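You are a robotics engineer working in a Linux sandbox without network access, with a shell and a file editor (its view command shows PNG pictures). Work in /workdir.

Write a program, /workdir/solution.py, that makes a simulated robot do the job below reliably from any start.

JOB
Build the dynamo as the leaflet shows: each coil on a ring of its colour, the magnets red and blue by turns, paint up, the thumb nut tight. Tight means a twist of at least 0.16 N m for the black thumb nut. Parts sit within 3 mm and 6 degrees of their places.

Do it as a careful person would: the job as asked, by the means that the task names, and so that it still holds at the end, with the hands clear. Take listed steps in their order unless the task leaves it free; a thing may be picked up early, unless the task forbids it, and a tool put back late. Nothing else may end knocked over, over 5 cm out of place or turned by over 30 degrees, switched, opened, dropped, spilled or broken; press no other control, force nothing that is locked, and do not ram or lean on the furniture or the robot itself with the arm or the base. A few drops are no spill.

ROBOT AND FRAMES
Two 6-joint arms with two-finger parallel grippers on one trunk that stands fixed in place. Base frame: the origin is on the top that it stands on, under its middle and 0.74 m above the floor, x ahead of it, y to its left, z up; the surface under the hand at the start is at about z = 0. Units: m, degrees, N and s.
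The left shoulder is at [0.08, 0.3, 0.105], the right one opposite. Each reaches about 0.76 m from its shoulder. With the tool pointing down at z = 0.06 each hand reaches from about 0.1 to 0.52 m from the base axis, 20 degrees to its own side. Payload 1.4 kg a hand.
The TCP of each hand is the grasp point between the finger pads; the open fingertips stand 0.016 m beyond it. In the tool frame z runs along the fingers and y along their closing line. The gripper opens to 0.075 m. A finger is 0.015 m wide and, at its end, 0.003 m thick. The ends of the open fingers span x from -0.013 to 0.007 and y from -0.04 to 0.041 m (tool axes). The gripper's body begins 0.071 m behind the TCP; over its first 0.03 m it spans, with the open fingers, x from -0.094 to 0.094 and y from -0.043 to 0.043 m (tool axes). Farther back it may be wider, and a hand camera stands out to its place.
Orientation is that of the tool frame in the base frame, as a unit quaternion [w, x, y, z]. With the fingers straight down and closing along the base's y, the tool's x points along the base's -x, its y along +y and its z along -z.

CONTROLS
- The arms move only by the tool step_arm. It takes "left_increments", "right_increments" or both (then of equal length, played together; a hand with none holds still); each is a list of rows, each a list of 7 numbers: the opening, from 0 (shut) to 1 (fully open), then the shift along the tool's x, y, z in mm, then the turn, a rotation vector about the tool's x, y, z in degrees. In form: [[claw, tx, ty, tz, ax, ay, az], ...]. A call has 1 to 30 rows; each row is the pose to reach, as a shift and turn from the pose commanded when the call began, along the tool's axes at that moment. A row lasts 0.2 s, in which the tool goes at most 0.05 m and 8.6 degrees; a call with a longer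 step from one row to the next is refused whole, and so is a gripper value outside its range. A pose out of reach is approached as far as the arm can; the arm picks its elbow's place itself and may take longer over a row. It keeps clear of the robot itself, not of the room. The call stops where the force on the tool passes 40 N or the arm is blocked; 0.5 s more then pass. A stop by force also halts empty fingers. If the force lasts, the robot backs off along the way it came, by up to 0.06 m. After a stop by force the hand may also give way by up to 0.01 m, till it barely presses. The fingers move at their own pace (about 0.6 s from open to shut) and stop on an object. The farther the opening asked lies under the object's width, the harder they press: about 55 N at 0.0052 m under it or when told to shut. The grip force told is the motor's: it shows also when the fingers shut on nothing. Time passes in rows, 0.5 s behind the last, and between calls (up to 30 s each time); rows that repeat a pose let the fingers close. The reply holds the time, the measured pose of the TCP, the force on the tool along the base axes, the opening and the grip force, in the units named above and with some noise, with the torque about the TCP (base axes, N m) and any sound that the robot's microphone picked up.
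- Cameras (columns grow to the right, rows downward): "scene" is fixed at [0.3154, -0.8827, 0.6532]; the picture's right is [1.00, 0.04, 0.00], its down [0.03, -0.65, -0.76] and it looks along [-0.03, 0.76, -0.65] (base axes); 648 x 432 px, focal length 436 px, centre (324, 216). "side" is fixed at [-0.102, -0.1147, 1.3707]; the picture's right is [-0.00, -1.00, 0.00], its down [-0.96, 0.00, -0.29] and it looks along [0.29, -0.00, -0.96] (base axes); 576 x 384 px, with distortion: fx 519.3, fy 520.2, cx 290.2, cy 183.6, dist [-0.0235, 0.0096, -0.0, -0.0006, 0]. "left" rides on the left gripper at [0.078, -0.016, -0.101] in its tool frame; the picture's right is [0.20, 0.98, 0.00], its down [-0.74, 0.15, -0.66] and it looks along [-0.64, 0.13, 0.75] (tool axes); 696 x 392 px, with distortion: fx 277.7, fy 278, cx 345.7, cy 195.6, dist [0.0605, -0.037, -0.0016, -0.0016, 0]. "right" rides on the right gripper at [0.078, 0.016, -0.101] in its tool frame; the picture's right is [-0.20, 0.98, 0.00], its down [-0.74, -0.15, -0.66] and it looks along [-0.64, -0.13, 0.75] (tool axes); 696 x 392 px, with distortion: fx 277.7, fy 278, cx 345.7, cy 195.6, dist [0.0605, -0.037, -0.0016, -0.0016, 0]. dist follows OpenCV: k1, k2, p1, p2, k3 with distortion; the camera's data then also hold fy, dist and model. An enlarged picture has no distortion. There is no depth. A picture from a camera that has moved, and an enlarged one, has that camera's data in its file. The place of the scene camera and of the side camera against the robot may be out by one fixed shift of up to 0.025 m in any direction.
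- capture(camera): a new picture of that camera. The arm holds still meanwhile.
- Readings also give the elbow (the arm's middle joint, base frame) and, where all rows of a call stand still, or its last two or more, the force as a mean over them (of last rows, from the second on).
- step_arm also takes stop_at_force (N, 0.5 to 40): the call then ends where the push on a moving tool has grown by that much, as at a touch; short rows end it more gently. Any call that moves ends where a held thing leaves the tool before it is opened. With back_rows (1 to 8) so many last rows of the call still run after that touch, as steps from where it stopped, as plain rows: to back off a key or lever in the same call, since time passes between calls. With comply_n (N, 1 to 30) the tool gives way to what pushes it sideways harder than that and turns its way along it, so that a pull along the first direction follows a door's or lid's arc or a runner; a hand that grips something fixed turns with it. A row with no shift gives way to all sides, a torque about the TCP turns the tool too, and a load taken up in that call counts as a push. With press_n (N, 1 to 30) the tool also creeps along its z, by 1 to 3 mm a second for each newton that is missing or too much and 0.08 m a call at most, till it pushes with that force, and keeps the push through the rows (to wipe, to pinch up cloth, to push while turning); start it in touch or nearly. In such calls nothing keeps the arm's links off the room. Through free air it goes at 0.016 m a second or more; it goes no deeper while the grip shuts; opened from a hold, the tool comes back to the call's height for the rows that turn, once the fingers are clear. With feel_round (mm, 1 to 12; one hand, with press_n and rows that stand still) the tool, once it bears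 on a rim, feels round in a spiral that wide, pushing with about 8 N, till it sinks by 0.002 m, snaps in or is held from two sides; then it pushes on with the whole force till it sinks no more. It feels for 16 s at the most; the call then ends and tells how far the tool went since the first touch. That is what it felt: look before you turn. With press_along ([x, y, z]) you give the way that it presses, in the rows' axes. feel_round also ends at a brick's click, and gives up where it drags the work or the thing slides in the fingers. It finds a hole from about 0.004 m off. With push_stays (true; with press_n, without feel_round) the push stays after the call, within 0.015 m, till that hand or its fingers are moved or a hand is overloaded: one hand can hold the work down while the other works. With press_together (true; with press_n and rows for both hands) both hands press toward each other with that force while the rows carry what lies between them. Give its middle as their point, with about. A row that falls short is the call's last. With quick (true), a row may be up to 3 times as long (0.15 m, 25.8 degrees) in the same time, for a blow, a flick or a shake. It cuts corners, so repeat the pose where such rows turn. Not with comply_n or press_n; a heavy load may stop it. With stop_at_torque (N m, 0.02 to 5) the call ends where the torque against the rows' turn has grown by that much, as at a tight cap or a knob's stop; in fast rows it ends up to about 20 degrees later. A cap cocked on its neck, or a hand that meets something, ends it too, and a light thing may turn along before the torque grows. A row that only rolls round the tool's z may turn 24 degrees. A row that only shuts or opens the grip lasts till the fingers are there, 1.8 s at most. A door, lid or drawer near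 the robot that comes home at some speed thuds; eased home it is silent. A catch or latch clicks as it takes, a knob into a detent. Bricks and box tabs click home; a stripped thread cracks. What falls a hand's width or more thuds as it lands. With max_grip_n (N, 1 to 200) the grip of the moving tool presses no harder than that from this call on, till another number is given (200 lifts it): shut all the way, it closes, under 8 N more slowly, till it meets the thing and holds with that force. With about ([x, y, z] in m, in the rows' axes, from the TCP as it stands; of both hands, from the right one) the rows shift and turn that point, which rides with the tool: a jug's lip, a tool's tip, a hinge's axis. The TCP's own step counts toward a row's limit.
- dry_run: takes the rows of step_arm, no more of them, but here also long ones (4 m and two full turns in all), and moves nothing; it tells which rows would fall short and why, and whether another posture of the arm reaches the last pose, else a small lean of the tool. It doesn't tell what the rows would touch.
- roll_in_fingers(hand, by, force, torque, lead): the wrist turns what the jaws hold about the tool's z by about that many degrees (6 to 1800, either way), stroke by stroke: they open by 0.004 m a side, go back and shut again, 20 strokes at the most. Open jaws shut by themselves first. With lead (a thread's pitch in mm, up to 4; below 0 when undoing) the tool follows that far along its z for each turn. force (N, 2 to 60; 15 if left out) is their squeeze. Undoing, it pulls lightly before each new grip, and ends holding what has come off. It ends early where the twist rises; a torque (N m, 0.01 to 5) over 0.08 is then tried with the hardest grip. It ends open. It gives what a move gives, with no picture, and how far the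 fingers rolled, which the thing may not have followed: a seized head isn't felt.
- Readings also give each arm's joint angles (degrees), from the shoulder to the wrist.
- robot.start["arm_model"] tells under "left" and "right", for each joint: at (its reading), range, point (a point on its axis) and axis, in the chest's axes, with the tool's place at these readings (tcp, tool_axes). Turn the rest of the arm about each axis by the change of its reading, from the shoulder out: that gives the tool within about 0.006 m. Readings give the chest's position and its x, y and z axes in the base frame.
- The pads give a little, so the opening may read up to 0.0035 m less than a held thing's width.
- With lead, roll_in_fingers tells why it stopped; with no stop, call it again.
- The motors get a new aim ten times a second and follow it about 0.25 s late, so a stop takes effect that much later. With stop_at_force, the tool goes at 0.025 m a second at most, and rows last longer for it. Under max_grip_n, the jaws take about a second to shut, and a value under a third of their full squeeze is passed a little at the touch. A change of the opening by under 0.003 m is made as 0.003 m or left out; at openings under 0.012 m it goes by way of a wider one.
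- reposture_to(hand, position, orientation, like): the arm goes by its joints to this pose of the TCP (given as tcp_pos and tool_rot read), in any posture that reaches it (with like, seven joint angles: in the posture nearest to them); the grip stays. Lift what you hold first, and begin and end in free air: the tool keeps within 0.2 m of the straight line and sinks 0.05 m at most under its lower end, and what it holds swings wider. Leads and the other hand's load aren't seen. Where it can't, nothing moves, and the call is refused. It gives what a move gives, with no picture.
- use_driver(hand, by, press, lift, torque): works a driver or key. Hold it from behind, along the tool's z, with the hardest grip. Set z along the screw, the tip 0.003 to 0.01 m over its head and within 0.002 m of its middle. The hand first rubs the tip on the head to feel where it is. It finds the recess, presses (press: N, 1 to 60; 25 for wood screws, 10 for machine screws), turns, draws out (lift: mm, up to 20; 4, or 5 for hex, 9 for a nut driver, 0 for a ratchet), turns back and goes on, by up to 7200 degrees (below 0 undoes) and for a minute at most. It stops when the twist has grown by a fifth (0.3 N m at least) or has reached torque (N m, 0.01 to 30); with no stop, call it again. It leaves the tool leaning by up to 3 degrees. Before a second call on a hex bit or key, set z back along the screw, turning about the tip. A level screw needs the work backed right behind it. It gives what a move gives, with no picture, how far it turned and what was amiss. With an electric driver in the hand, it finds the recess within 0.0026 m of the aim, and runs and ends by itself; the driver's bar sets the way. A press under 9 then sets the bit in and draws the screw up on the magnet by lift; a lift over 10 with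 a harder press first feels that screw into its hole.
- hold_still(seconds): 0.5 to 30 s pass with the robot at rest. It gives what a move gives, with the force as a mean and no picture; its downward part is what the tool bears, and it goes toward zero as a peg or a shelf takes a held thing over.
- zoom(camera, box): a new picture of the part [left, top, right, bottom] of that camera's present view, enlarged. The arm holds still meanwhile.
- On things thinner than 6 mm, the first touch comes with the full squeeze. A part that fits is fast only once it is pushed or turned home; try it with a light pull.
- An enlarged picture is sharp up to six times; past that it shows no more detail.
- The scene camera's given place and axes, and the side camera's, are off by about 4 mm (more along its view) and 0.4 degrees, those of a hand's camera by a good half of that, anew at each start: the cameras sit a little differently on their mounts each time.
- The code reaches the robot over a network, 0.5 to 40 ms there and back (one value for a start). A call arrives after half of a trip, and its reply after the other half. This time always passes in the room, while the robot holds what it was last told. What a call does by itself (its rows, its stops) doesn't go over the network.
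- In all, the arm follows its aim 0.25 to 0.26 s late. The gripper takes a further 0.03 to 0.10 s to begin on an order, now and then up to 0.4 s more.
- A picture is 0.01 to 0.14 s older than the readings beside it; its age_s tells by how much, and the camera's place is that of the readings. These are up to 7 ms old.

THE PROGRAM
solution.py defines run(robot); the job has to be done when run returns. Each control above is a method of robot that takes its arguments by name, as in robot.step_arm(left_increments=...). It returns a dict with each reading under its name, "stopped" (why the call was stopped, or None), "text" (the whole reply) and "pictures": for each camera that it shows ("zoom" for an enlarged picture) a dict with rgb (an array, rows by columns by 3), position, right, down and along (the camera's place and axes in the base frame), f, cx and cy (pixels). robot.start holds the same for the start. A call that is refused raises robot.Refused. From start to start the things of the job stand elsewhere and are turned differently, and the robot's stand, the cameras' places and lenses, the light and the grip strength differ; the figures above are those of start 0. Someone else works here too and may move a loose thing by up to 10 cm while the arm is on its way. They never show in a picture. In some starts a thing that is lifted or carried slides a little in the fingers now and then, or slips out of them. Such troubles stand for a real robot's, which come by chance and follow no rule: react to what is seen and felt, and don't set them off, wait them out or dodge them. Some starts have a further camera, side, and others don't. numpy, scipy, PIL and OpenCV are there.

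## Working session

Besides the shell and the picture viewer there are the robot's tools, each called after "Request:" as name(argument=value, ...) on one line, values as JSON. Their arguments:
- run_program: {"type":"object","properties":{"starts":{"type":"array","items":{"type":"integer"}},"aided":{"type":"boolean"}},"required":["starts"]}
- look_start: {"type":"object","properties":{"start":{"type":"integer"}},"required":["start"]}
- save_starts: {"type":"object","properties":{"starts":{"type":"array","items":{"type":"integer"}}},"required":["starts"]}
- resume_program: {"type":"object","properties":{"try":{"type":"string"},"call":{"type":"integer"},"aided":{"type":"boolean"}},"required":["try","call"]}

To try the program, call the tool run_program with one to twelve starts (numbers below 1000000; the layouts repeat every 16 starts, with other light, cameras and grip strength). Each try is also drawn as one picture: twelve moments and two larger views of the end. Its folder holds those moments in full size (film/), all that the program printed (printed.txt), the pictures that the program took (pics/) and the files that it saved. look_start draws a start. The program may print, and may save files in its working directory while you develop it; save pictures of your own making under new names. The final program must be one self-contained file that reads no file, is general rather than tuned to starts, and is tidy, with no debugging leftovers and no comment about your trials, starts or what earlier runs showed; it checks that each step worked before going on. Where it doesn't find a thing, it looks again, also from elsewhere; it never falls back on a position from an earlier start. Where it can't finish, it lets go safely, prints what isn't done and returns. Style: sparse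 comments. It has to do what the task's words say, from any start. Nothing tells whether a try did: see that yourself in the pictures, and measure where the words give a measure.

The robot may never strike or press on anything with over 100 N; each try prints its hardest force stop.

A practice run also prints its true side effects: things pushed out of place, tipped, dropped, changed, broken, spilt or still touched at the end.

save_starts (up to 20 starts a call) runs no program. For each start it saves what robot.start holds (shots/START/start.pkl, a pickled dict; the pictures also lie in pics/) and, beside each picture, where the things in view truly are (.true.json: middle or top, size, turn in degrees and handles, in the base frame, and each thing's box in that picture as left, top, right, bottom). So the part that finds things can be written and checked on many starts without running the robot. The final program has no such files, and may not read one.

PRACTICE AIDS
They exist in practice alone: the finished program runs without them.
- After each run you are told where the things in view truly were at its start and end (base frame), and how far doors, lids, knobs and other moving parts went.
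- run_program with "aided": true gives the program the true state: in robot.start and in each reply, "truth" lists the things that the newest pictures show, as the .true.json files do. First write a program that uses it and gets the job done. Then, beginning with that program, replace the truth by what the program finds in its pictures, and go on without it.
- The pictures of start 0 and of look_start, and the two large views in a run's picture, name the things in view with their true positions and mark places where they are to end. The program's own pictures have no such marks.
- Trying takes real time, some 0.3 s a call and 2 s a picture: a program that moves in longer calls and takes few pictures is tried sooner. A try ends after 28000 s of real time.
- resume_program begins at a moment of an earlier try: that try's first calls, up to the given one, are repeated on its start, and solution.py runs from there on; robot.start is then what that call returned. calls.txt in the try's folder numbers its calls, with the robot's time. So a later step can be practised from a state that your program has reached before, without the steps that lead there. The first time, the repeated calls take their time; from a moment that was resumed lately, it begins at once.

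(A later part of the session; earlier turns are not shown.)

Request:
run_program(starts=[4,5,9,30,19,48,38,42,47,33,39,40], aided=true)

```text
start 4: the program ran to its end; ended at 728 s after 547 calls; force stops 0; side effects: none; picture: runs/015_start4/film.png
truly, at the start (base frame, m): yellow coil middle [0.319, 0.317, 0.009], turned -89.0 degrees; green coil middle [0.174, 0.134, 0.009], turned -94.0 degrees; white coil middle [0.448, 0.179, 0.009], turned 55.0 degrees; yellow coil middle [0.222, 0.365, 0.009], turned 63.0 degrees; green coil middle [0.403, 0.378, 0.009], turned -98.0 degrees; white coil middle [0.24, 0.268, 0.009], turned 51.0 degrees; brass shaft sleeve middle [0.142, 0.397, 0.012], turned -95.0 degrees; rotor bearing middle [0.58, 0.365, 0.005], turned 88.0 degrees; magnet rotor middle [0.392, -0.103, 0.013], turned -97.0 degrees; rotor bearing middle [0.444, 0.035, 0.005], turned -175.0 degrees; red rotor magnet middle [0.134, 0.008, 0.008], turned -71.0 degrees; blue rotor magnet middle [0.275, -0.159, 0.008], turned -19.0 degrees; red rotor magnet middle [0.194, -0.091, 0.008], turned -16.0 degrees; blue rotor magnet middle [0.238, -0.258, 0.008], turned 150.0 degrees; black thumb nut middle [0.31, -0.351, 0.008], turned 8.0 degrees; stator plate middle [0.303, 0.09, 0.037], turned -90.0 degrees
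truly, at the end (base frame, m): yellow coil middle [0.276, 0.137, 0.021], turned -125.0 degrees; green coil middle [0.358, 0.091, 0.021], turned -67.0 degrees; white coil middle [0.33, 0.138, 0.021], turned 40.0 degrees; yellow coil middle [0.331, 0.043, 0.021], turned 50.0 degrees; green coil middle [0.249, 0.09, 0.021], turned -156.0 degrees; white coil middle [0.276, 0.043, 0.021], turned 13.0 degrees; brass shaft sleeve middle [0.304, 0.09, 0.024], turned 150.0 degrees; rotor bearing middle [0.303, 0.09, 0.059], turned 98.0 degrees; magnet rotor middle [0.303, 0.09, 0.049], turned 40.0 degrees; rotor bearing middle [0.303, 0.09, 0.04], turned -80.0 degrees; red rotor magnet middle [0.357, 0.086, 0.048], turned -32.0 degrees; blue rotor magnet middle [0.308, 0.145, 0.048], turned 39.0 degrees; red rotor magnet middle [0.248, 0.096, 0.048], turned 18.0 degrees; blue rotor magnet middle [0.297, 0.036, 0.048], turned -168.0 degrees; black thumb nut middle [0.303, 0.09, 0.072], turned 22.0 degrees; stator plate middle [0.303, 0.09, 0.037], turned -90.0 degrees
green is not where it was.|Trying again: a move of the |The dynamo is built.

start 5: the program ran to its end; ended at 657 s after 617 calls; force stops 0; side effects: none; picture: runs/015_start5/film.png
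truly, at the start (base frame, m): yellow coil middle [0.369, 0.324, 0.009], turned -140.0 degrees; green coil middle [0.122, 0.148, 0.009], turned -160.0 degrees; white coil middle [0.405, 0.258, 0.009], turned -104.0 degrees; yellow coil middle [0.192, 0.44, 0.009], turned 118.0 degrees; green coil middle [0.342, 0.392, 0.009], turned 162.0 degrees; white coil middle [0.179, 0.326, 0.009], turned -134.0 degrees; brass shaft sleeve middle [0.526, 0.369, 0.012], turned -125.0 degrees; rotor bearing middle [0.455, 0.168, 0.005], turned 63.0 degrees; magnet rotor middle [0.378, -0.149, 0.013], turned -91.0 degrees; rotor bearing middle [0.395, 0.476, 0.005], turned 73.0 degrees; red rotor magnet middle [0.205, -0.025, 0.008], turned -79.0 degrees; blue rotor magnet middle [0.188, -0.134, 0.008], turned -56.0 degrees; red rotor magnet middle [0.101, -0.026, 0.008], turned -41.0 degrees; blue rotor magnet middle [0.117, -0.222, 0.008], turned 117.0 degrees; black thumb nut middle [0.256, -0.26, 0.008], turned -91.0 degrees; stator plate middle [0.303, 0.09, 0.037], turned -90.0 degrees
truly, at the end (base frame, m): yellow coil middle [0.276, 0.138, 0.021], turned -112.0 degrees; green coil middle [0.358, 0.091, 0.021], turned -124.0 degrees; white coil middle [0.33, 0.138, 0.021], turned -19.0 degrees; yellow coil middle [0.331, 0.043, 0.021], turned 25.0 degrees; green coil middle [0.249, 0.09, 0.021], turned 99.0 degrees; white coil middle [0.276, 0.043, 0.021], turned 125.0 degrees; brass shaft sleeve middle [0.303, 0.09, 0.024], turned 123.0 degrees; rotor bearing middle [0.303, 0.09, 0.04], turned 89.0 degrees; magnet rotor middle [0.303, 0.091, 0.049], turned -60.0 degrees; rotor bearing middle [0.303, 0.09, 0.059], turned 0.0 degrees; red rotor magnet middle [0.356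, 0.077, 0.048], turned -51.0 degrees; blue rotor magnet middle [0.317, 0.144, 0.048], turned 5.0 degrees; red rotor magnet middle [0.25, 0.105, 0.048], turned -6.0 degrees; blue rotor magnet middle [0.289, 0.038, 0.048], turned 156.0 degrees; black thumb nut middle [0.303, 0.09, 0.072], turned -112.0 degrees; stator plate middle [0.303, 0.09, 0.037], turned -90.0 degrees
Trying again: a move of the |The dynamo is built.

start 9: the program ran to its end; ended at 688 s after 551 calls; force stops 0; side effects: none; picture: runs/015_start9/film.png
truly, at the start (base frame, m): yellow coil middle [0.374, 0.13, 0.009], turned -70.0 degrees; green coil middle [0.245, 0.02, 0.009], turned -94.0 degrees; white coil middle [0.304, 0.054, 0.009], turned 16.0 degrees; yellow coil middle [0.138, 0.249, 0.009], turned -123.0 degrees; green coil middle [0.275, 0.127, 0.009], turned -147.0 degrees; white coil middle [0.195, 0.149, 0.009], turned 163.0 degrees; brass shaft sleeve middle [0.401, 0.028, 0.012], turned -180.0 degrees; rotor bearing middle [0.118, 0.017, 0.005], turned -9.0 degrees; magnet rotor middle [0.364, -0.291, 0.013], turned -94.0 degrees; rotor bearing middle [0.387, -0.08, 0.005], turned -55.0 degrees; red rotor magnet middle [0.054, -0.155, 0.008], turned 122.0 degrees; blue rotor magnet middle [0.153, -0.407, 0.008], turned 55.0 degrees; red rotor magnet middle [0.211, -0.353, 0.008], turned 44.0 degrees; blue rotor magnet middle [0.34, -0.425, 0.008], turned -46.0 degrees; black thumb nut middle [0.418, -0.525, 0.008], turned 41.0 degrees; dynamo leaflet middle [0.57, -0.114, 0.133], turned -89.0 degrees
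truly, at the end (base frame, m): yellow coil middle [0.226, -0.063, 0.021], turned -106.0 degrees; green coil middle [0.308, -0.109, 0.021], turned -117.0 degrees; white coil middle [0.28, -0.063, 0.021], turned 37.0 degrees; yellow coil middle [0.28, -0.157, 0.021], turned 147.0 degrees; green coil middle [0.199, -0.11, 0.021], turned 179.0 degrees; white coil middle [0.226, -0.157, 0.021], turned 122.0 degrees; brass shaft sleeve middle [0.253, -0.11, 0.024], turned 122.0 degrees; rotor bearing middle [0.253, -0.11, 0.059], turned -47.0 degrees; magnet rotor middle [0.253, -0.11, 0.049], turned -47.0 degrees; rotor bearing middle [0.253, -0.11, 0.04], turned -42.0 degrees; red rotor magnet middle [0.308, -0.111, 0.048], turned 78.0 degrees; blue rotor magnet middle [0.255, -0.055, 0.048], turned -174.0 degrees; red rotor magnet middle [0.198, -0.108, 0.048], turned 125.0 degrees; blue rotor magnet middle [0.251, -0.164, 0.048], turned 39.0 degrees; black thumb nut middle [0.253, -0.11, 0.072], turned -40.0 degrees; stator plate middle [0.253, -0.11, 0.037], turned -90.0 degrees
Trying again: a move of the |The dynamo is built.

start 30: the program ran to its end; ended at 701 s after 518 calls; force stops 0; side effects: none; picture: runs/015_start30/film.png
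truly, at the start (base frame, m): yellow coil middle [0.363, 0.17, 0.009], turned 83.0 degrees; green coil middle [0.234, 0.146, 0.009], turned -101.0 degrees; white coil middle [0.444, 0.137, 0.009], turned 117.0 degrees; yellow coil middle [0.313, 0.381, 0.009], turned -36.0 degrees; green coil middle [0.461, 0.252, 0.009], turned -172.0 degrees; white coil middle [0.235, 0.216, 0.009], turned -119.0 degrees; brass shaft sleeve middle [0.145, 0.018, 0.012], turned -37.0 degrees; rotor bearing middle [0.549, 0.372, 0.005], turned 173.0 degrees; magnet rotor middle [0.417, -0.19, 0.013], turned -93.0 degrees; rotor bearing middle [0.217, 0.373, 0.005], turned 176.0 degrees; red rotor magnet middle [0.25, -0.141, 0.008], turned -140.0 degrees; blue rotor magnet middle [0.047, -0.158, 0.008], turned 120.0 degrees; red rotor magnet middle [0.154, -0.197, 0.008], turned 175.0 degrees; blue rotor magnet middle [0.335, -0.403, 0.008], turned -112.0 degrees; black thumb nut middle [0.345, -0.349, 0.008], turned 161.0 degrees; stator plate middle [0.303, -0.01, 0.037], turned -90.0 degrees
truly, at the end (base frame, m): yellow coil middle [0.276, 0.037, 0.021], turned 55.0 degrees; green coil middle [0.358, -0.009, 0.021], turned -126.0 degrees; white coil middle [0.33, 0.038, 0.021], turned -164.0 degrees; yellow coil middle [0.331, -0.057, 0.021], turned -47.0 degrees; green coil middle [0.248, -0.01, 0.021], turned 136.0 degrees; white coil middle [0.276, -0.058, 0.021], turned -154.0 degrees; brass shaft sleeve middle [0.303, -0.01, 0.024], turned -62.0 degrees; rotor bearing middle [0.303, -0.01, 0.059], turned 180.0 degrees; magnet rotor middle [0.302, -0.01, 0.049], turned -58.0 degrees; rotor bearing middle [0.303, -0.01, 0.04], turned 100.0 degrees; red rotor magnet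 middle [0.355, -0.023, 0.048], turned -136.0 degrees; blue rotor magnet middle [0.316, 0.043, 0.048], turned 76.0 degrees; red rotor magnet middle [0.249, 0.003, 0.048], turned -177.0 degrees; blue rotor magnet middle [0.29, -0.064, 0.048], turned -44.0 degrees; black thumb nut middle [0.303, -0.01, 0.072], turned 130.0 degrees; stator plate middle [0.303, -0.01, 0.037], turned -90.0 degrees
green is not where it was.|The dynamo is built.

start 19: the program ran to its end; ended at 661 s after 518 calls; force stops 0; side effects: none; picture: runs/015_start19/film.png
truly, at the start (base frame, m): yellow coil middle [0.433, 0.118, 0.009], turned -109.0 degrees; green coil middle [0.256, 0.087, 0.009], turned -14.0 degrees; white coil middle [0.466, 0.017, 0.009], turned -63.0 degrees; yellow coil middle [0.117, 0.141, 0.009], turned 3.0 degrees; green coil middle [0.33, 0.063, 0.009], turned -94.0 degrees; white coil middle [0.171, -0.03, 0.009], turned -149.0 degrees; brass shaft sleeve middle [0.402, 0.206, 0.012], turned 147.0 degrees; rotor bearing middle [0.464, 0.18, 0.005], turned -40.0 degrees; magnet rotor middle [0.393, -0.375, 0.013], turned 176.0 degrees; rotor bearing middle [0.322, 0.141, 0.005], turned 51.0 degrees; red rotor magnet middle [0.162, -0.106, 0.008], turned -74.0 degrees; blue rotor magnet middle [0.263, -0.276, 0.008], turned -80.0 degrees; red rotor magnet middle [0.061, -0.153, 0.008], turned 38.0 degrees; blue rotor magnet middle [0.192, -0.423, 0.008], turned -165.0 degrees; black thumb nut middle [0.441, -0.5, 0.008], turned -18.0 degrees; stator plate middle [0.303, -0.11, 0.037], turned -90.0 degrees
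truly, at the end (base frame, m): yellow coil middle [0.276, -0.062, 0.021], turned -131.0 degrees; green coil middle [0.249, -0.11, 0.021], turned -32.0 degrees; white coil middle [0.276, -0.158, 0.021], turned -92.0 degrees; yellow coil middle [0.33, -0.157, 0.021], turned -1.0 degrees; green coil middle [0.358, -0.109, 0.021], turned -55.0 degrees; white coil middle [0.33, -0.062, 0.021], turned -135.0 degrees; brass shaft sleeve middle [0.303, -0.11, 0.024], turned 103.0 degrees; rotor bearing middle [0.303, -0.11, 0.059], turned -90.0 degrees; magnet rotor middle [0.303, -0.109, 0.049], turned -132.0 degrees; rotor bearing middle [0.303, -0.11, 0.04], turned 6.0 degrees; red rotor magnet middle [0.357, -0.107, 0.048], turned -102.0 degrees; blue rotor magnet middle [0.3, -0.054, 0.048], turned -43.0 degrees; red rotor magnet middle [0.248, -0.112, 0.048], turned -4.0 degrees; blue rotor magnet middle [0.305, -0.164, 0.048], turned -63.0 degrees; black thumb nut middle [0.303, -0.11, 0.072], turned -6.0 degrees; stator plate middle [0.303, -0.11, 0.037], turned -90.0 degrees
The dynamo is built.

start 48: the program ran to its end; ended at 798 s after 687 calls; force stops 0; side effects: none; picture: runs/015_start48/film.png
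truly, at the start (base frame, m): yellow coil middle [0.455, 0.011, 0.009], turned -109.0 degrees; green coil middle [0.138, 0.037, 0.009], turned -83.0 degrees; white coil middle [0.326, 0.027, 0.009], turned -138.0 degrees; yellow coil middle [0.25, 0.015, 0.009], turned -117.0 degrees; green coil middle [0.329, 0.281, 0.009], turned 31.0 degrees; white coil middle [0.318, 0.163, 0.009], turned -109.0 degrees; brass shaft sleeve middle [0.438, 0.072, 0.012], turned 59.0 degrees; rotor bearing middle [0.45, -0.062, 0.005], turned 171.0 degrees; magnet rotor middle [0.407, -0.324, 0.013], turned -93.0 degrees; rotor bearing middle [0.384, 0.144, 0.005], turned 4.0 degrees; red rotor magnet middle [0.289, -0.238, 0.008], turned -66.0 degrees; blue rotor magnet middle [0.265, -0.305, 0.008], turned -143.0 degrees; red rotor magnet middle [0.178, -0.18, 0.008], turned 11.0 degrees; blue rotor magnet middle [0.278, -0.402, 0.008], turned 86.0 degrees; black thumb nut middle [0.311, -0.54, 0.008], turned -101.0 degrees; stator plate middle [0.303, -0.11, 0.037], turned -90.0 degrees
truly, at the end (base frame, m): yellow coil middle [0.275, -0.063, 0.021], turned -119.0 degrees; green coil middle [0.358, -0.11, 0.021], turned -129.0 degrees; white coil middle [0.33, -0.062, 0.021], turned -108.0 degrees; yellow coil middle [0.33, -0.157, 0.021], turned -154.0 degrees; green coil middle [0.249, -0.11, 0.021], turned -29.0 degrees; white coil middle [0.276, -0.157, 0.021], turned -146.0 degrees; brass shaft sleeve middle [0.303, -0.11, 0.024], turned 31.0 degrees; rotor bearing middle [0.303, -0.11, 0.04], turned 126.0 degrees; magnet rotor middle [0.303, -0.11, 0.049], turned -50.0 degrees; rotor bearing middle [0.303, -0.11, 0.059], turned -36.0 degrees; red rotor magnet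 middle [0.357, -0.115, 0.048], turned -48.0 degrees; blue rotor magnet middle [0.307, -0.055, 0.048], turned -97.0 degrees; red rotor magnet middle [0.247, -0.105, 0.048], turned 11.0 degrees; blue rotor magnet middle [0.298, -0.165, 0.048], turned 161.0 degrees; black thumb nut middle [0.303, -0.11, 0.072], turned -98.0 degrees; stator plate middle [0.303, -0.11, 0.037], turned -90.0 degrees
green slipped out of the fin|green slipped out of the fin|nut is out of reach.|The dynamo is built.

start 38: the program ran to its end; ended at 863 s after 591 calls; force stops 0; side effects: none; picture: runs/015_start38/film.png
truly, at the start (base frame, m): yellow coil middle [0.362, 0.138, 0.009], turned -156.0 degrees; green coil middle [0.3, 0.117, 0.009], turned -69.0 degrees; white coil middle [0.432, 0.192, 0.009], turned -55.0 degrees; yellow coil middle [0.35, 0.296, 0.009], turned -28.0 degrees; green coil middle [0.332, 0.22, 0.009], turned 175.0 degrees; white coil middle [0.21, 0.163, 0.009], turned 65.0 degrees; brass shaft sleeve middle [0.465, 0.0, 0.012], turned 116.0 degrees; rotor bearing middle [0.497, 0.332, 0.005], turned 99.0 degrees; magnet rotor middle [0.418, -0.241, 0.013], turned -91.0 degrees; rotor bearing middle [0.283, 0.342, 0.005], turned 26.0 degrees; red rotor magnet middle [0.121, -0.041, 0.008], turned -83.0 degrees; blue rotor magnet middle [0.279, -0.152, 0.008], turned -60.0 degrees; red rotor magnet middle [0.213, -0.206, 0.008], turned 44.0 degrees; blue rotor magnet middle [0.259, -0.358, 0.008], turned 123.0 degrees; black thumb nut middle [0.333, -0.359, 0.008], turned 107.0 degrees; stator plate middle [0.303, -0.01, 0.037], turned -90.0 degrees
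truly, at the end (base frame, m): yellow coil middle [0.276, 0.037, 0.021], turned 180.0 degrees; green coil middle [0.357, -0.01, 0.021], turned -157.0 degrees; white coil middle [0.276, -0.057, 0.021], turned -102.0 degrees; yellow coil middle [0.33, -0.057, 0.021], turned -81.0 degrees; green coil middle [0.249, -0.01, 0.021], turned 133.0 degrees; white coil middle [0.33, 0.037, 0.021], turned -25.0 degrees; brass shaft sleeve middle [0.303, -0.01, 0.024], turned -9.0 degrees; rotor bearing middle [0.303, -0.01, 0.059], turned 40.0 degrees; magnet rotor middle [0.303, -0.01, 0.049], turned -52.0 degrees; rotor bearing middle [0.303, -0.01, 0.04], turned -39.0 degrees; red rotor magnet middle [0.357, -0.017, 0.048], turned -117.0 degrees; blue rotor magnet middle [0.309, 0.045, 0.048], turned 8.0 degrees; red rotor magnet middle [0.248, -0.004, 0.048], turned 70.0 degrees; blue rotor magnet middle [0.296, -0.064, 0.048], turned -164.0 degrees; black thumb nut middle [0.303, -0.01, 0.072], turned 96.0 degrees; stator plate middle [0.303, -0.01, 0.037], turned -90.0 degrees
green slipped out of the fin|green is not where it was.|green is not where it was.|green is not where it was.|The dynamo is built.

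start 42: the program ran to its end; ended at 722 s after 550 calls; force stops 0; side effects: none; picture: runs/015_start42/film.png
truly, at the start (base frame, m): yellow coil middle [0.329, 0.288, 0.009], turned -11.0 degrees; green coil middle [0.115, 0.158, 0.009], turned -115.0 degrees; white coil middle [0.235, 0.126, 0.009], turned 14.0 degrees; yellow coil middle [0.277, 0.413, 0.009], turned -10.0 degrees; green coil middle [0.365, 0.226, 0.009], turned -141.0 degrees; white coil middle [0.319, 0.135, 0.009], turned -87.0 degrees; brass shaft sleeve middle [0.262, 0.352, 0.012], turned 108.0 degrees; rotor bearing middle [0.266, 0.207, 0.005], turned 118.0 degrees; magnet rotor middle [0.396, -0.22, 0.013], turned -87.0 degrees; rotor bearing middle [0.467, 0.257, 0.005], turned 167.0 degrees; red rotor magnet middle [0.157, -0.098, 0.008], turned -57.0 degrees; blue rotor magnet middle [0.049, -0.109, 0.008], turned -135.0 degrees; red rotor magnet middle [0.191, -0.173, 0.008], turned 80.0 degrees; blue rotor magnet middle [0.268, -0.378, 0.008], turned 130.0 degrees; black thumb nut middle [0.469, -0.387, 0.008], turned 123.0 degrees; stator plate middle [0.303, -0.01, 0.037], turned -90.0 degrees
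truly, at the end (base frame, m): yellow coil middle [0.276, 0.037, 0.021], turned -61.0 degrees; green coil middle [0.248, -0.01, 0.021], turned -84.0 degrees; white coil middle [0.276, -0.057, 0.021], turned 0.0 degrees; yellow coil middle [0.33, -0.057, 0.021], turned -91.0 degrees; green coil middle [0.358, -0.01, 0.021], turned -175.0 degrees; white coil middle [0.331, 0.037, 0.021], turned 11.0 degrees; brass shaft sleeve middle [0.303, -0.01, 0.024], turned 40.0 degrees; rotor bearing middle [0.303, -0.01, 0.04], turned 89.0 degrees; magnet rotor middle [0.302, -0.01, 0.049], turned -48.0 degrees; rotor bearing middle [0.303, -0.01, 0.059], turned 87.0 degrees; red rotor magnet middle [0.357, -0.013, 0.048], turned -78.0 degrees; blue rotor magnet middle [0.306, 0.044, 0.048], turned -89.0 degrees; red rotor magnet middle [0.247, -0.008, 0.048], turned 92.0 degrees; blue rotor magnet middle [0.299, -0.065, 0.048], turned -151.0 degrees; black thumb nut middle [0.303, -0.01, 0.072], turned 107.0 degrees; stator plate middle [0.303, -0.01, 0.037], turned -90.0 degrees
green slipped out of the fin|The dynamo is built.

start 47: the program ran to its end; ended at 703 s after 561 calls; force stops 0; side effects: none; picture: runs/015_start47/film.png
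truly, at the start (base frame, m): yellow coil middle [0.357, 0.224, 0.009], turned -84.0 degrees; green coil middle [0.289, 0.151, 0.009], turned -177.0 degrees; white coil middle [0.469, 0.08, 0.009], turned 4.0 degrees; yellow coil middle [0.109, 0.157, 0.009], turned -179.0 degrees; green coil middle [0.447, 0.285, 0.009], turned -37.0 degrees; white coil middle [0.169, 0.202, 0.009], turned -144.0 degrees; brass shaft sleeve middle [0.475, -0.039, 0.012], turned -178.0 degrees; rotor bearing middle [0.4, 0.151, 0.005], turned 10.0 degrees; magnet rotor middle [0.41, -0.226, 0.013], turned -88.0 degrees; rotor bearing middle [0.28, 0.211, 0.005], turned 147.0 degrees; red rotor magnet middle [0.232, -0.147, 0.008], turned -121.0 degrees; blue rotor magnet middle [0.27, -0.212, 0.008], turned -3.0 degrees; red rotor magnet middle [0.181, -0.213, 0.008], turned 155.0 degrees; blue rotor magnet middle [0.159, -0.296, 0.008], turned -136.0 degrees; black thumb nut middle [0.232, -0.48, 0.008], turned -45.0 degrees; stator plate middle [0.303, -0.01, 0.037], turned -90.0 degrees
truly, at the end (base frame, m): yellow coil middle [0.276, 0.038, 0.021], turned -121.0 degrees; green coil middle [0.358, -0.01, 0.021], turned 169.0 degrees; white coil middle [0.331, 0.037, 0.021], turned -2.0 degrees; yellow coil middle [0.331, -0.057, 0.021], turned -120.0 degrees; green coil middle [0.249, -0.01, 0.021], turned -94.0 degrees; white coil middle [0.276, -0.057, 0.021], turned 179.0 degrees; brass shaft sleeve middle [0.303, -0.009, 0.024], turned -59.0 degrees; rotor bearing middle [0.303, -0.01, 0.04], turned -18.0 degrees; magnet rotor middle [0.303, -0.01, 0.049], turned -49.0 degrees; rotor bearing middle [0.303, -0.01, 0.059], turned 119.0 degrees; red rotor magnet middle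 [0.357, -0.014, 0.048], turned -118.0 degrees; blue rotor magnet middle [0.307, 0.045, 0.048], turned 78.0 degrees; red rotor magnet middle [0.248, -0.006, 0.048], turned -173.0 degrees; blue rotor magnet middle [0.298, -0.064, 0.048], turned -43.0 degrees; black thumb nut middle [0.303, -0.01, 0.072], turned -25.0 degrees; stator plate middle [0.303, -0.01, 0.037], turned -90.0 degrees
The dynamo is built.

start 33: the program ran to its end; ended at 695 s after 537 calls; force stops 0; side effects: none; picture: runs/015_start33/film.png
truly, at the start (base frame, m): yellow coil middle [0.415, 0.022, 0.009], turned 95.0 degrees; green coil middle [0.076, -0.08, 0.009], turned -87.0 degrees; white coil middle [0.286, -0.057, 0.009], turned 102.0 degrees; yellow coil middle [0.307, 0.146, 0.009], turned 68.0 degrees; green coil middle [0.379, 0.158, 0.009], turned 134.0 degrees; white coil middle [0.157, -0.062, 0.009], turned 100.0 degrees; brass shaft sleeve middle [0.21, 0.005, 0.012], turned 74.0 degrees; rotor bearing middle [0.503, 0.092, 0.005], turned 106.0 degrees; magnet rotor middle [0.402, -0.419, 0.013], turned 22.0 degrees; rotor bearing middle [0.478, 0.022, 0.005], turned 3.0 degrees; red rotor magnet middle [0.179, -0.283, 0.008], turned -132.0 degrees; blue rotor magnet middle [0.152, -0.367, 0.008], turned -174.0 degrees; red rotor magnet middle [0.205, -0.432, 0.008], turned -122.0 degrees; blue rotor magnet middle [0.246, -0.517, 0.008], turned 40.0 degrees; black thumb nut middle [0.269, -0.449, 0.008], turned -79.0 degrees; stator plate middle [0.303, -0.21, 0.037], turned -90.0 degrees
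truly, at the end (base frame, m): yellow coil middle [0.276, -0.162, 0.021], turned 25.0 degrees; green coil middle [0.358, -0.209, 0.021], turned -117.0 degrees; white coil middle [0.33, -0.162, 0.021], turned 131.0 degrees; yellow coil middle [0.331, -0.257, 0.021], turned 7.0 degrees; green coil middle [0.249, -0.21, 0.021], turned 79.0 degrees; white coil middle [0.276, -0.257, 0.021], turned 44.0 degrees; brass shaft sleeve middle [0.303, -0.21, 0.024], turned 30.0 degrees; rotor bearing middle [0.303, -0.21, 0.059], turned 62.0 degrees; magnet rotor middle [0.303, -0.211, 0.049], turned 63.0 degrees; rotor bearing middle [0.303, -0.21, 0.04], turned 7.0 degrees; red rotor magnet middle [0.355, -0.193, 0.048], turned -89.0 degrees; blue rotor magnet middle [0.285, -0.159, 0.048], turned -43.0 degrees; red rotor magnet middle [0.251, -0.227, 0.048], turned -57.0 degrees; blue rotor magnet middle [0.32, -0.262, 0.048], turned 99.0 degrees; black thumb nut middle [0.303, -0.21, 0.072], turned -113.0 degrees; stator plate middle [0.303, -0.21, 0.037], turned -90.0 degrees
Trying again: there is no wa|Trying again: there is no wa|The dynamo is built.

start 39: the program ran to its end; ended at 623 s after 480 calls; force stops 0; side effects: none; picture: runs/015_start39/film.png
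truly, at the start (base frame, m): yellow coil middle [0.206, 0.108, 0.009], turned -78.0 degrees; green coil middle [0.147, 0.115, 0.009], turned -177.0 degrees; white coil middle [0.358, 0.076, 0.009], turned -93.0 degrees; yellow coil middle [0.242, 0.248, 0.009], turned -100.0 degrees; green coil middle [0.203, 0.344, 0.009], turned 82.0 degrees; white coil middle [0.36, 0.195, 0.009], turned -66.0 degrees; brass shaft sleeve middle [0.421, 0.009, 0.012], turned -79.0 degrees; rotor bearing middle [0.41, -0.07, 0.005], turned 77.0 degrees; magnet rotor middle [0.331, -0.282, 0.013], turned 1.0 degrees; rotor bearing middle [0.273, 0.123, 0.005], turned -62.0 degrees; red rotor magnet middle [0.065, -0.155, 0.008], turned 12.0 degrees; blue rotor magnet middle [0.181, -0.318, 0.008], turned 68.0 degrees; red rotor magnet middle [0.139, -0.192, 0.008], turned 32.0 degrees; blue rotor magnet middle [0.206, -0.391, 0.008], turned -107.0 degrees; black thumb nut middle [0.296, -0.408, 0.008], turned 65.0 degrees; stator plate middle [0.253, -0.06, 0.037], turned -90.0 degrees
truly, at the end (base frame, m): yellow coil middle [0.226, -0.012, 0.021], turned -77.0 degrees; green coil middle [0.307, -0.059, 0.021], turned -177.0 degrees; white coil middle [0.28, -0.012, 0.021], turned -174.0 degrees; yellow coil middle [0.281, -0.107, 0.021], turned -75.0 degrees; green coil middle [0.199, -0.06, 0.021], turned -7.0 degrees; white coil middle [0.226, -0.107, 0.021], turned -113.0 degrees; brass shaft sleeve middle [0.253, -0.06, 0.024], turned -102.0 degrees; rotor bearing middle [0.253, -0.06, 0.04], turned 55.0 degrees; magnet rotor middle [0.252, -0.06, 0.049], turned 48.0 degrees; rotor bearing middle [0.253, -0.06, 0.059], turned -76.0 degrees; red rotor magnet middle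 [0.197, -0.063, 0.048], turned -3.0 degrees; blue rotor magnet middle [0.249, -0.005, 0.048], turned 162.0 degrees; red rotor magnet middle [0.307, -0.058, 0.048], turned 46.0 degrees; blue rotor magnet middle [0.254, -0.115, 0.048], turned -14.0 degrees; black thumb nut middle [0.253, -0.06, 0.072], turned 53.0 degrees; stator plate middle [0.253, -0.06, 0.037], turned -90.0 degrees
The dynamo is built.

start 40: the program ran to its end; ended at 643 s after 496 calls; force stops 0; side effects: none; picture: runs/015_start40/film.png
truly, at the start (base frame, m): yellow coil middle [0.366, 0.239, 0.009], turned -44.0 degrees; green coil middle [0.284, 0.132, 0.009], turned -121.0 degrees; white coil middle [0.442, 0.048, 0.009], turned -144.0 degrees; yellow coil middle [0.189, 0.374, 0.009], turned 57.0 degrees; green coil middle [0.508, 0.189, 0.009], turned 82.0 degrees; white coil middle [0.157, 0.199, 0.009], turned -29.0 degrees; brass shaft sleeve middle [0.418, 0.315, 0.012], turned -7.0 degrees; rotor bearing middle [0.428, 0.377, 0.005], turned 38.0 degrees; magnet rotor middle [0.405, -0.231, 0.013], turned -97.0 degrees; rotor bearing middle [0.098, 0.047, 0.005], turned -139.0 degrees; red rotor magnet middle [0.138, -0.07, 0.008], turned -94.0 degrees; blue rotor magnet middle [0.051, -0.1, 0.008], turned -94.0 degrees; red rotor magnet middle [0.217, -0.135, 0.008], turned -146.0 degrees; blue rotor magnet middle [0.34, -0.412, 0.008], turned 66.0 degrees; black thumb nut middle [0.404, -0.381, 0.008], turned -77.0 degrees; dynamo leaflet middle [0.605, -0.077, 0.133], turned -90.0 degrees
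truly, at the end (base frame, m): yellow coil middle [0.276, 0.037, 0.021], turned -85.0 degrees; green coil middle [0.358, -0.011, 0.021], turned -130.0 degrees; white coil middle [0.331, 0.037, 0.021], turned -146.0 degrees; yellow coil middle [0.33, -0.057, 0.021], turned 10.0 degrees; green coil middle [0.249, -0.01, 0.021], turned -123.0 degrees; white coil middle [0.276, -0.057, 0.021], turned -65.0 degrees; brass shaft sleeve middle [0.303, -0.01, 0.024], turned -61.0 degrees; rotor bearing middle [0.303, -0.01, 0.059], turned -28.0 degrees; magnet rotor middle [0.302, -0.01, 0.049], turned -55.0 degrees; rotor bearing middle [0.303, -0.01, 0.04], turned -175.0 degrees; red rotor magnet middle [0.248, 0.0, 0.048], turned -73.0 degrees; blue rotor magnet middle [0.312, 0.044, 0.048], turned -48.0 degrees; red rotor magnet middle [0.356, -0.021, 0.048], turned -151.0 degrees; blue rotor magnet middle [0.292, -0.064, 0.048], turned 138.0 degrees; black thumb nut middle [0.303, -0.01, 0.072], turned -74.0 degrees; stator plate middle [0.303, -0.01, 0.037], turned -90.0 degrees
fingers missed the white.|The dynamo is built.
```

```bash
cd /workdir; for n in 4 5 9 30 19 48 38 42 47 33 39 40; do echo "== $n"; grep -hE "REFUSED|!!|CURVE nut|>> (examine|turn_over|tamp)" runs/015_start$n/log.txt | cut -c1-300; done
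```

```text
== 4
[39] !! close_look Trouble the green is not where it was fit([178.06 109.91   0.91] tilt [ 0.   -1.16] yaw -0.0 q 0.24/0.14 n 116)
[42] >> examine green [188.1  125.77   9.  ]
[269] REFUSED step_arm row 1 steps farther than a row can; nothing moved
[543] CURVE nut undo 0.4:-0.15 1.4:-0.32 3.4:-0.26 5.4:-0.31 7.6:-0.33 9.7:-0.26 11.8:-0.27 14.1:-0.20 16.1:-0.20 18.3:-0.12 20.3:-0.14 22.5:-0.12 24.9:-0.11 27.2:-0.07 29.8:-0.07 31.3:-0.02
== 5
[498] REFUSED step_arm row 1 steps farther than a row can; nothing moved
[613] CURVE nut undo 0.1:-0.06 1.0:-0.25 3.1:-0.29 4.7:-0.32 7.4:-0.34 9.0:-0.27 11.5:-0.26 13.5:-0.22 16.1:-0.17 17.9:-0.19 20.0:-0.17 22.4:-0.15 24.1:-0.06 26.4:-0.11 28.6:-0.08 30.9:-0.01
== 9
[406] REFUSED step_arm row 1 steps farther than a row can; nothing moved
[547] CURVE nut undo -0.2:-0.19 1.4:-0.31 3.3:-0.30 5.4:-0.28 7.5:-0.22 10.1:-0.21 12.0:-0.15 14.4:-0.14 16.6:-0.12 18.6:-0.10 20.6:-0.04 22.7:-0.06 24.7:-0.06 26.2:-0.03 28.9:-0.09 30.7:-0.07
== 30
[58] !! close_look Trouble the green is not where it was fit([238.38 135.65   0.88] tilt [ 0.13 -0.64] yaw 0.0 q 0.13/0.13 n 143)
[61] >> examine green [232.64 144.84   9.  ]
[515] CURVE nut undo -0.1:-0.21 0.8:-0.31 2.8:-0.27 5.1:-0.30 7.0:-0.26 9.5:-0.27 11.4:-0.24 13.4:-0.21 15.6:-0.19 17.8:-0.16 20.1:-0.18 22.0:-0.14 24.1:-0.14 26.2:-0.13 28.7:-0.08 30.7:-0.06
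== 19
[113] >> tamp left green seat(stator,[-54.   0.  12.])
[272] >> tamp right bearing seat(rotor,[ 0.  0. 19.])
[515] CURVE nut undo 0.4:-0.15 1.6:-0.26 3.4:-0.23 5.6:-0.29 7.3:-0.27 9.9:-0.24 11.9:-0.18 14.0:-0.14 15.9:-0.16 18.3:-0.16 20.6:-0.07 22.6:-0.07 24.9:-0.02 26.9:-0.09 29.0:-0.09 31.0:-0.02
== 48
[42] >> examine green [144.14  35.5   18.  ]
[65] >> examine green [302.37 -29.8   43.73]
[80] >> examine green [304.24 -19.54  40.06]
[308] >> tamp right bearing seat(rotor,[ 0.  0. 19.])
[524] !! hand_over Trouble the nut is out of reach
[527] >> examine nut [ 94.78 276.     7.5 ]
[684] CURVE nut undo -0.3:-0.24 1.0:-0.31 3.5:-0.26 5.7:-0.29 7.5:-0.23 9.8:-0.20 11.9:-0.17 13.9:-0.16 16.2:-0.13 18.8:-0.05 20.8:-0.04 22.9:-0.07 24.9:-0.08 27.2:-0.01 28.7:-0.08 30.5:-0.04
== 38
[43] >> examine green [360.59  -2.73  51.27]
[69] >> examine green [343.13  77.71  18.  ]
[80] !! close_look Trouble the green is not where it was fit([339.94  85.23   5.36] tilt [-0.92  0.68] yaw -0.0 q 0.25/0.27 n 154)
[87] >> examine green [340.64  82.95   9.  ]
[99] !! close_look Trouble the green is not where it was fit([339.59  84.75   4.82] tilt [-0.52  0.23] yaw -0.0 q 0.24/0.27 n 153)
[106] >> examine green [340.3   82.74   9.  ]
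[118] !! close_look Trouble the green is not where it was fit([339.88  85.44   5.6 ] tilt [-0.8   0.16] yaw 0.0 q 0.23/0.25 n 154)
[125] >> examine green [341.16  83.24   9.  ]
[135] >> turn_over green@[337.9  87.3  24.4]
[145] >> examine green [185.36  77.7   13.92]
[588] CURVE nut undo -0.2:-0.14 1.7:-0.19 3.8:-0.14 5.8:-0.18 8.1:-0.13 10.2:-0.09 12.4:-0.08 14.7:-0.09 16.7:-0.04 18.6:-0.03 20.7:-0.10 22.8:-0.04 24.8:-0.06 26.7:-0.06 28.9:-0.06 30.7:-0.03
== 42
[142] >> examine green [220.51 134.48  39.93]
[302] >> tamp left bearing seat(rotor,[ 0.  0. 19.])
[547] CURVE nut undo 0.1:-0.19 1.7:-0.26 3.7:-0.23 6.1:-0.22 8.3:-0.15 10.1:-0.16 12.3:-0.11 14.6:-0.10 16.6:-0.06 18.9:-0.04 20.9:-0.02 23.0:-0.05 25.1:-0.03 27.1:-0.05 29.2:-0.04 31.0:-0.06
== 47
[305] >> tamp left bearing seat(rotor,[ 0.  0. 19.])
[558] CURVE nut undo 0.2:-0.25 1.7:-0.30 4.1:-0.24 6.3:-0.26 8.2:-0.18 10.4:-0.15 12.8:-0.14 14.7:-0.12 16.9:-0.08 19.0:-0.07 21.2:-0.05 23.5:-0.05 25.0:-0.06 27.0:-0.07 29.2:-0.04 31.3:-0.08
== 33
[159] !! pick Trouble there is no way to take the yellow
[202] !! pick Trouble there is no way to take the bearing
[534] CURVE nut undo 0.1:-0.15 1.2:-0.30 3.3:-0.32 5.5:-0.35 7.3:-0.31 9.5:-0.30 11.5:-0.25 14.1:-0.24 15.8:-0.20 18.2:-0.18 20.5:-0.17 22.7:-0.16 24.7:-0.14 26.5:-0.12 28.7:-0.09 31.0:-0.07
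== 39
[477] CURVE nut undo 0.3:-0.13 1.8:-0.25 3.9:-0.29 6.0:-0.21 8.2:-0.21 10.5:-0.22 12.7:-0.13 14.3:-0.16 16.8:-0.13 18.7:-0.13 20.8:-0.04 23.1:-0.07 25.0:-0.07 27.4:-0.09 29.4:-0.06 31.3:0.02
== 40
[123] !! pick Trouble the fingers missed the white
[493] CURVE nut undo 0.2:-0.18 1.7:-0.24 3.9:-0.20 5.8:-0.14 8.0:-0.18 10.2:-0.15 12.3:-0.09 14.4:-0.11 16.9:-0.07 18.9:-0.04 21.0:-0.04 23.2:-0.03 24.8:-0.07 26.9:-0.03 28.9:-0.01 31.1:-0.03
```

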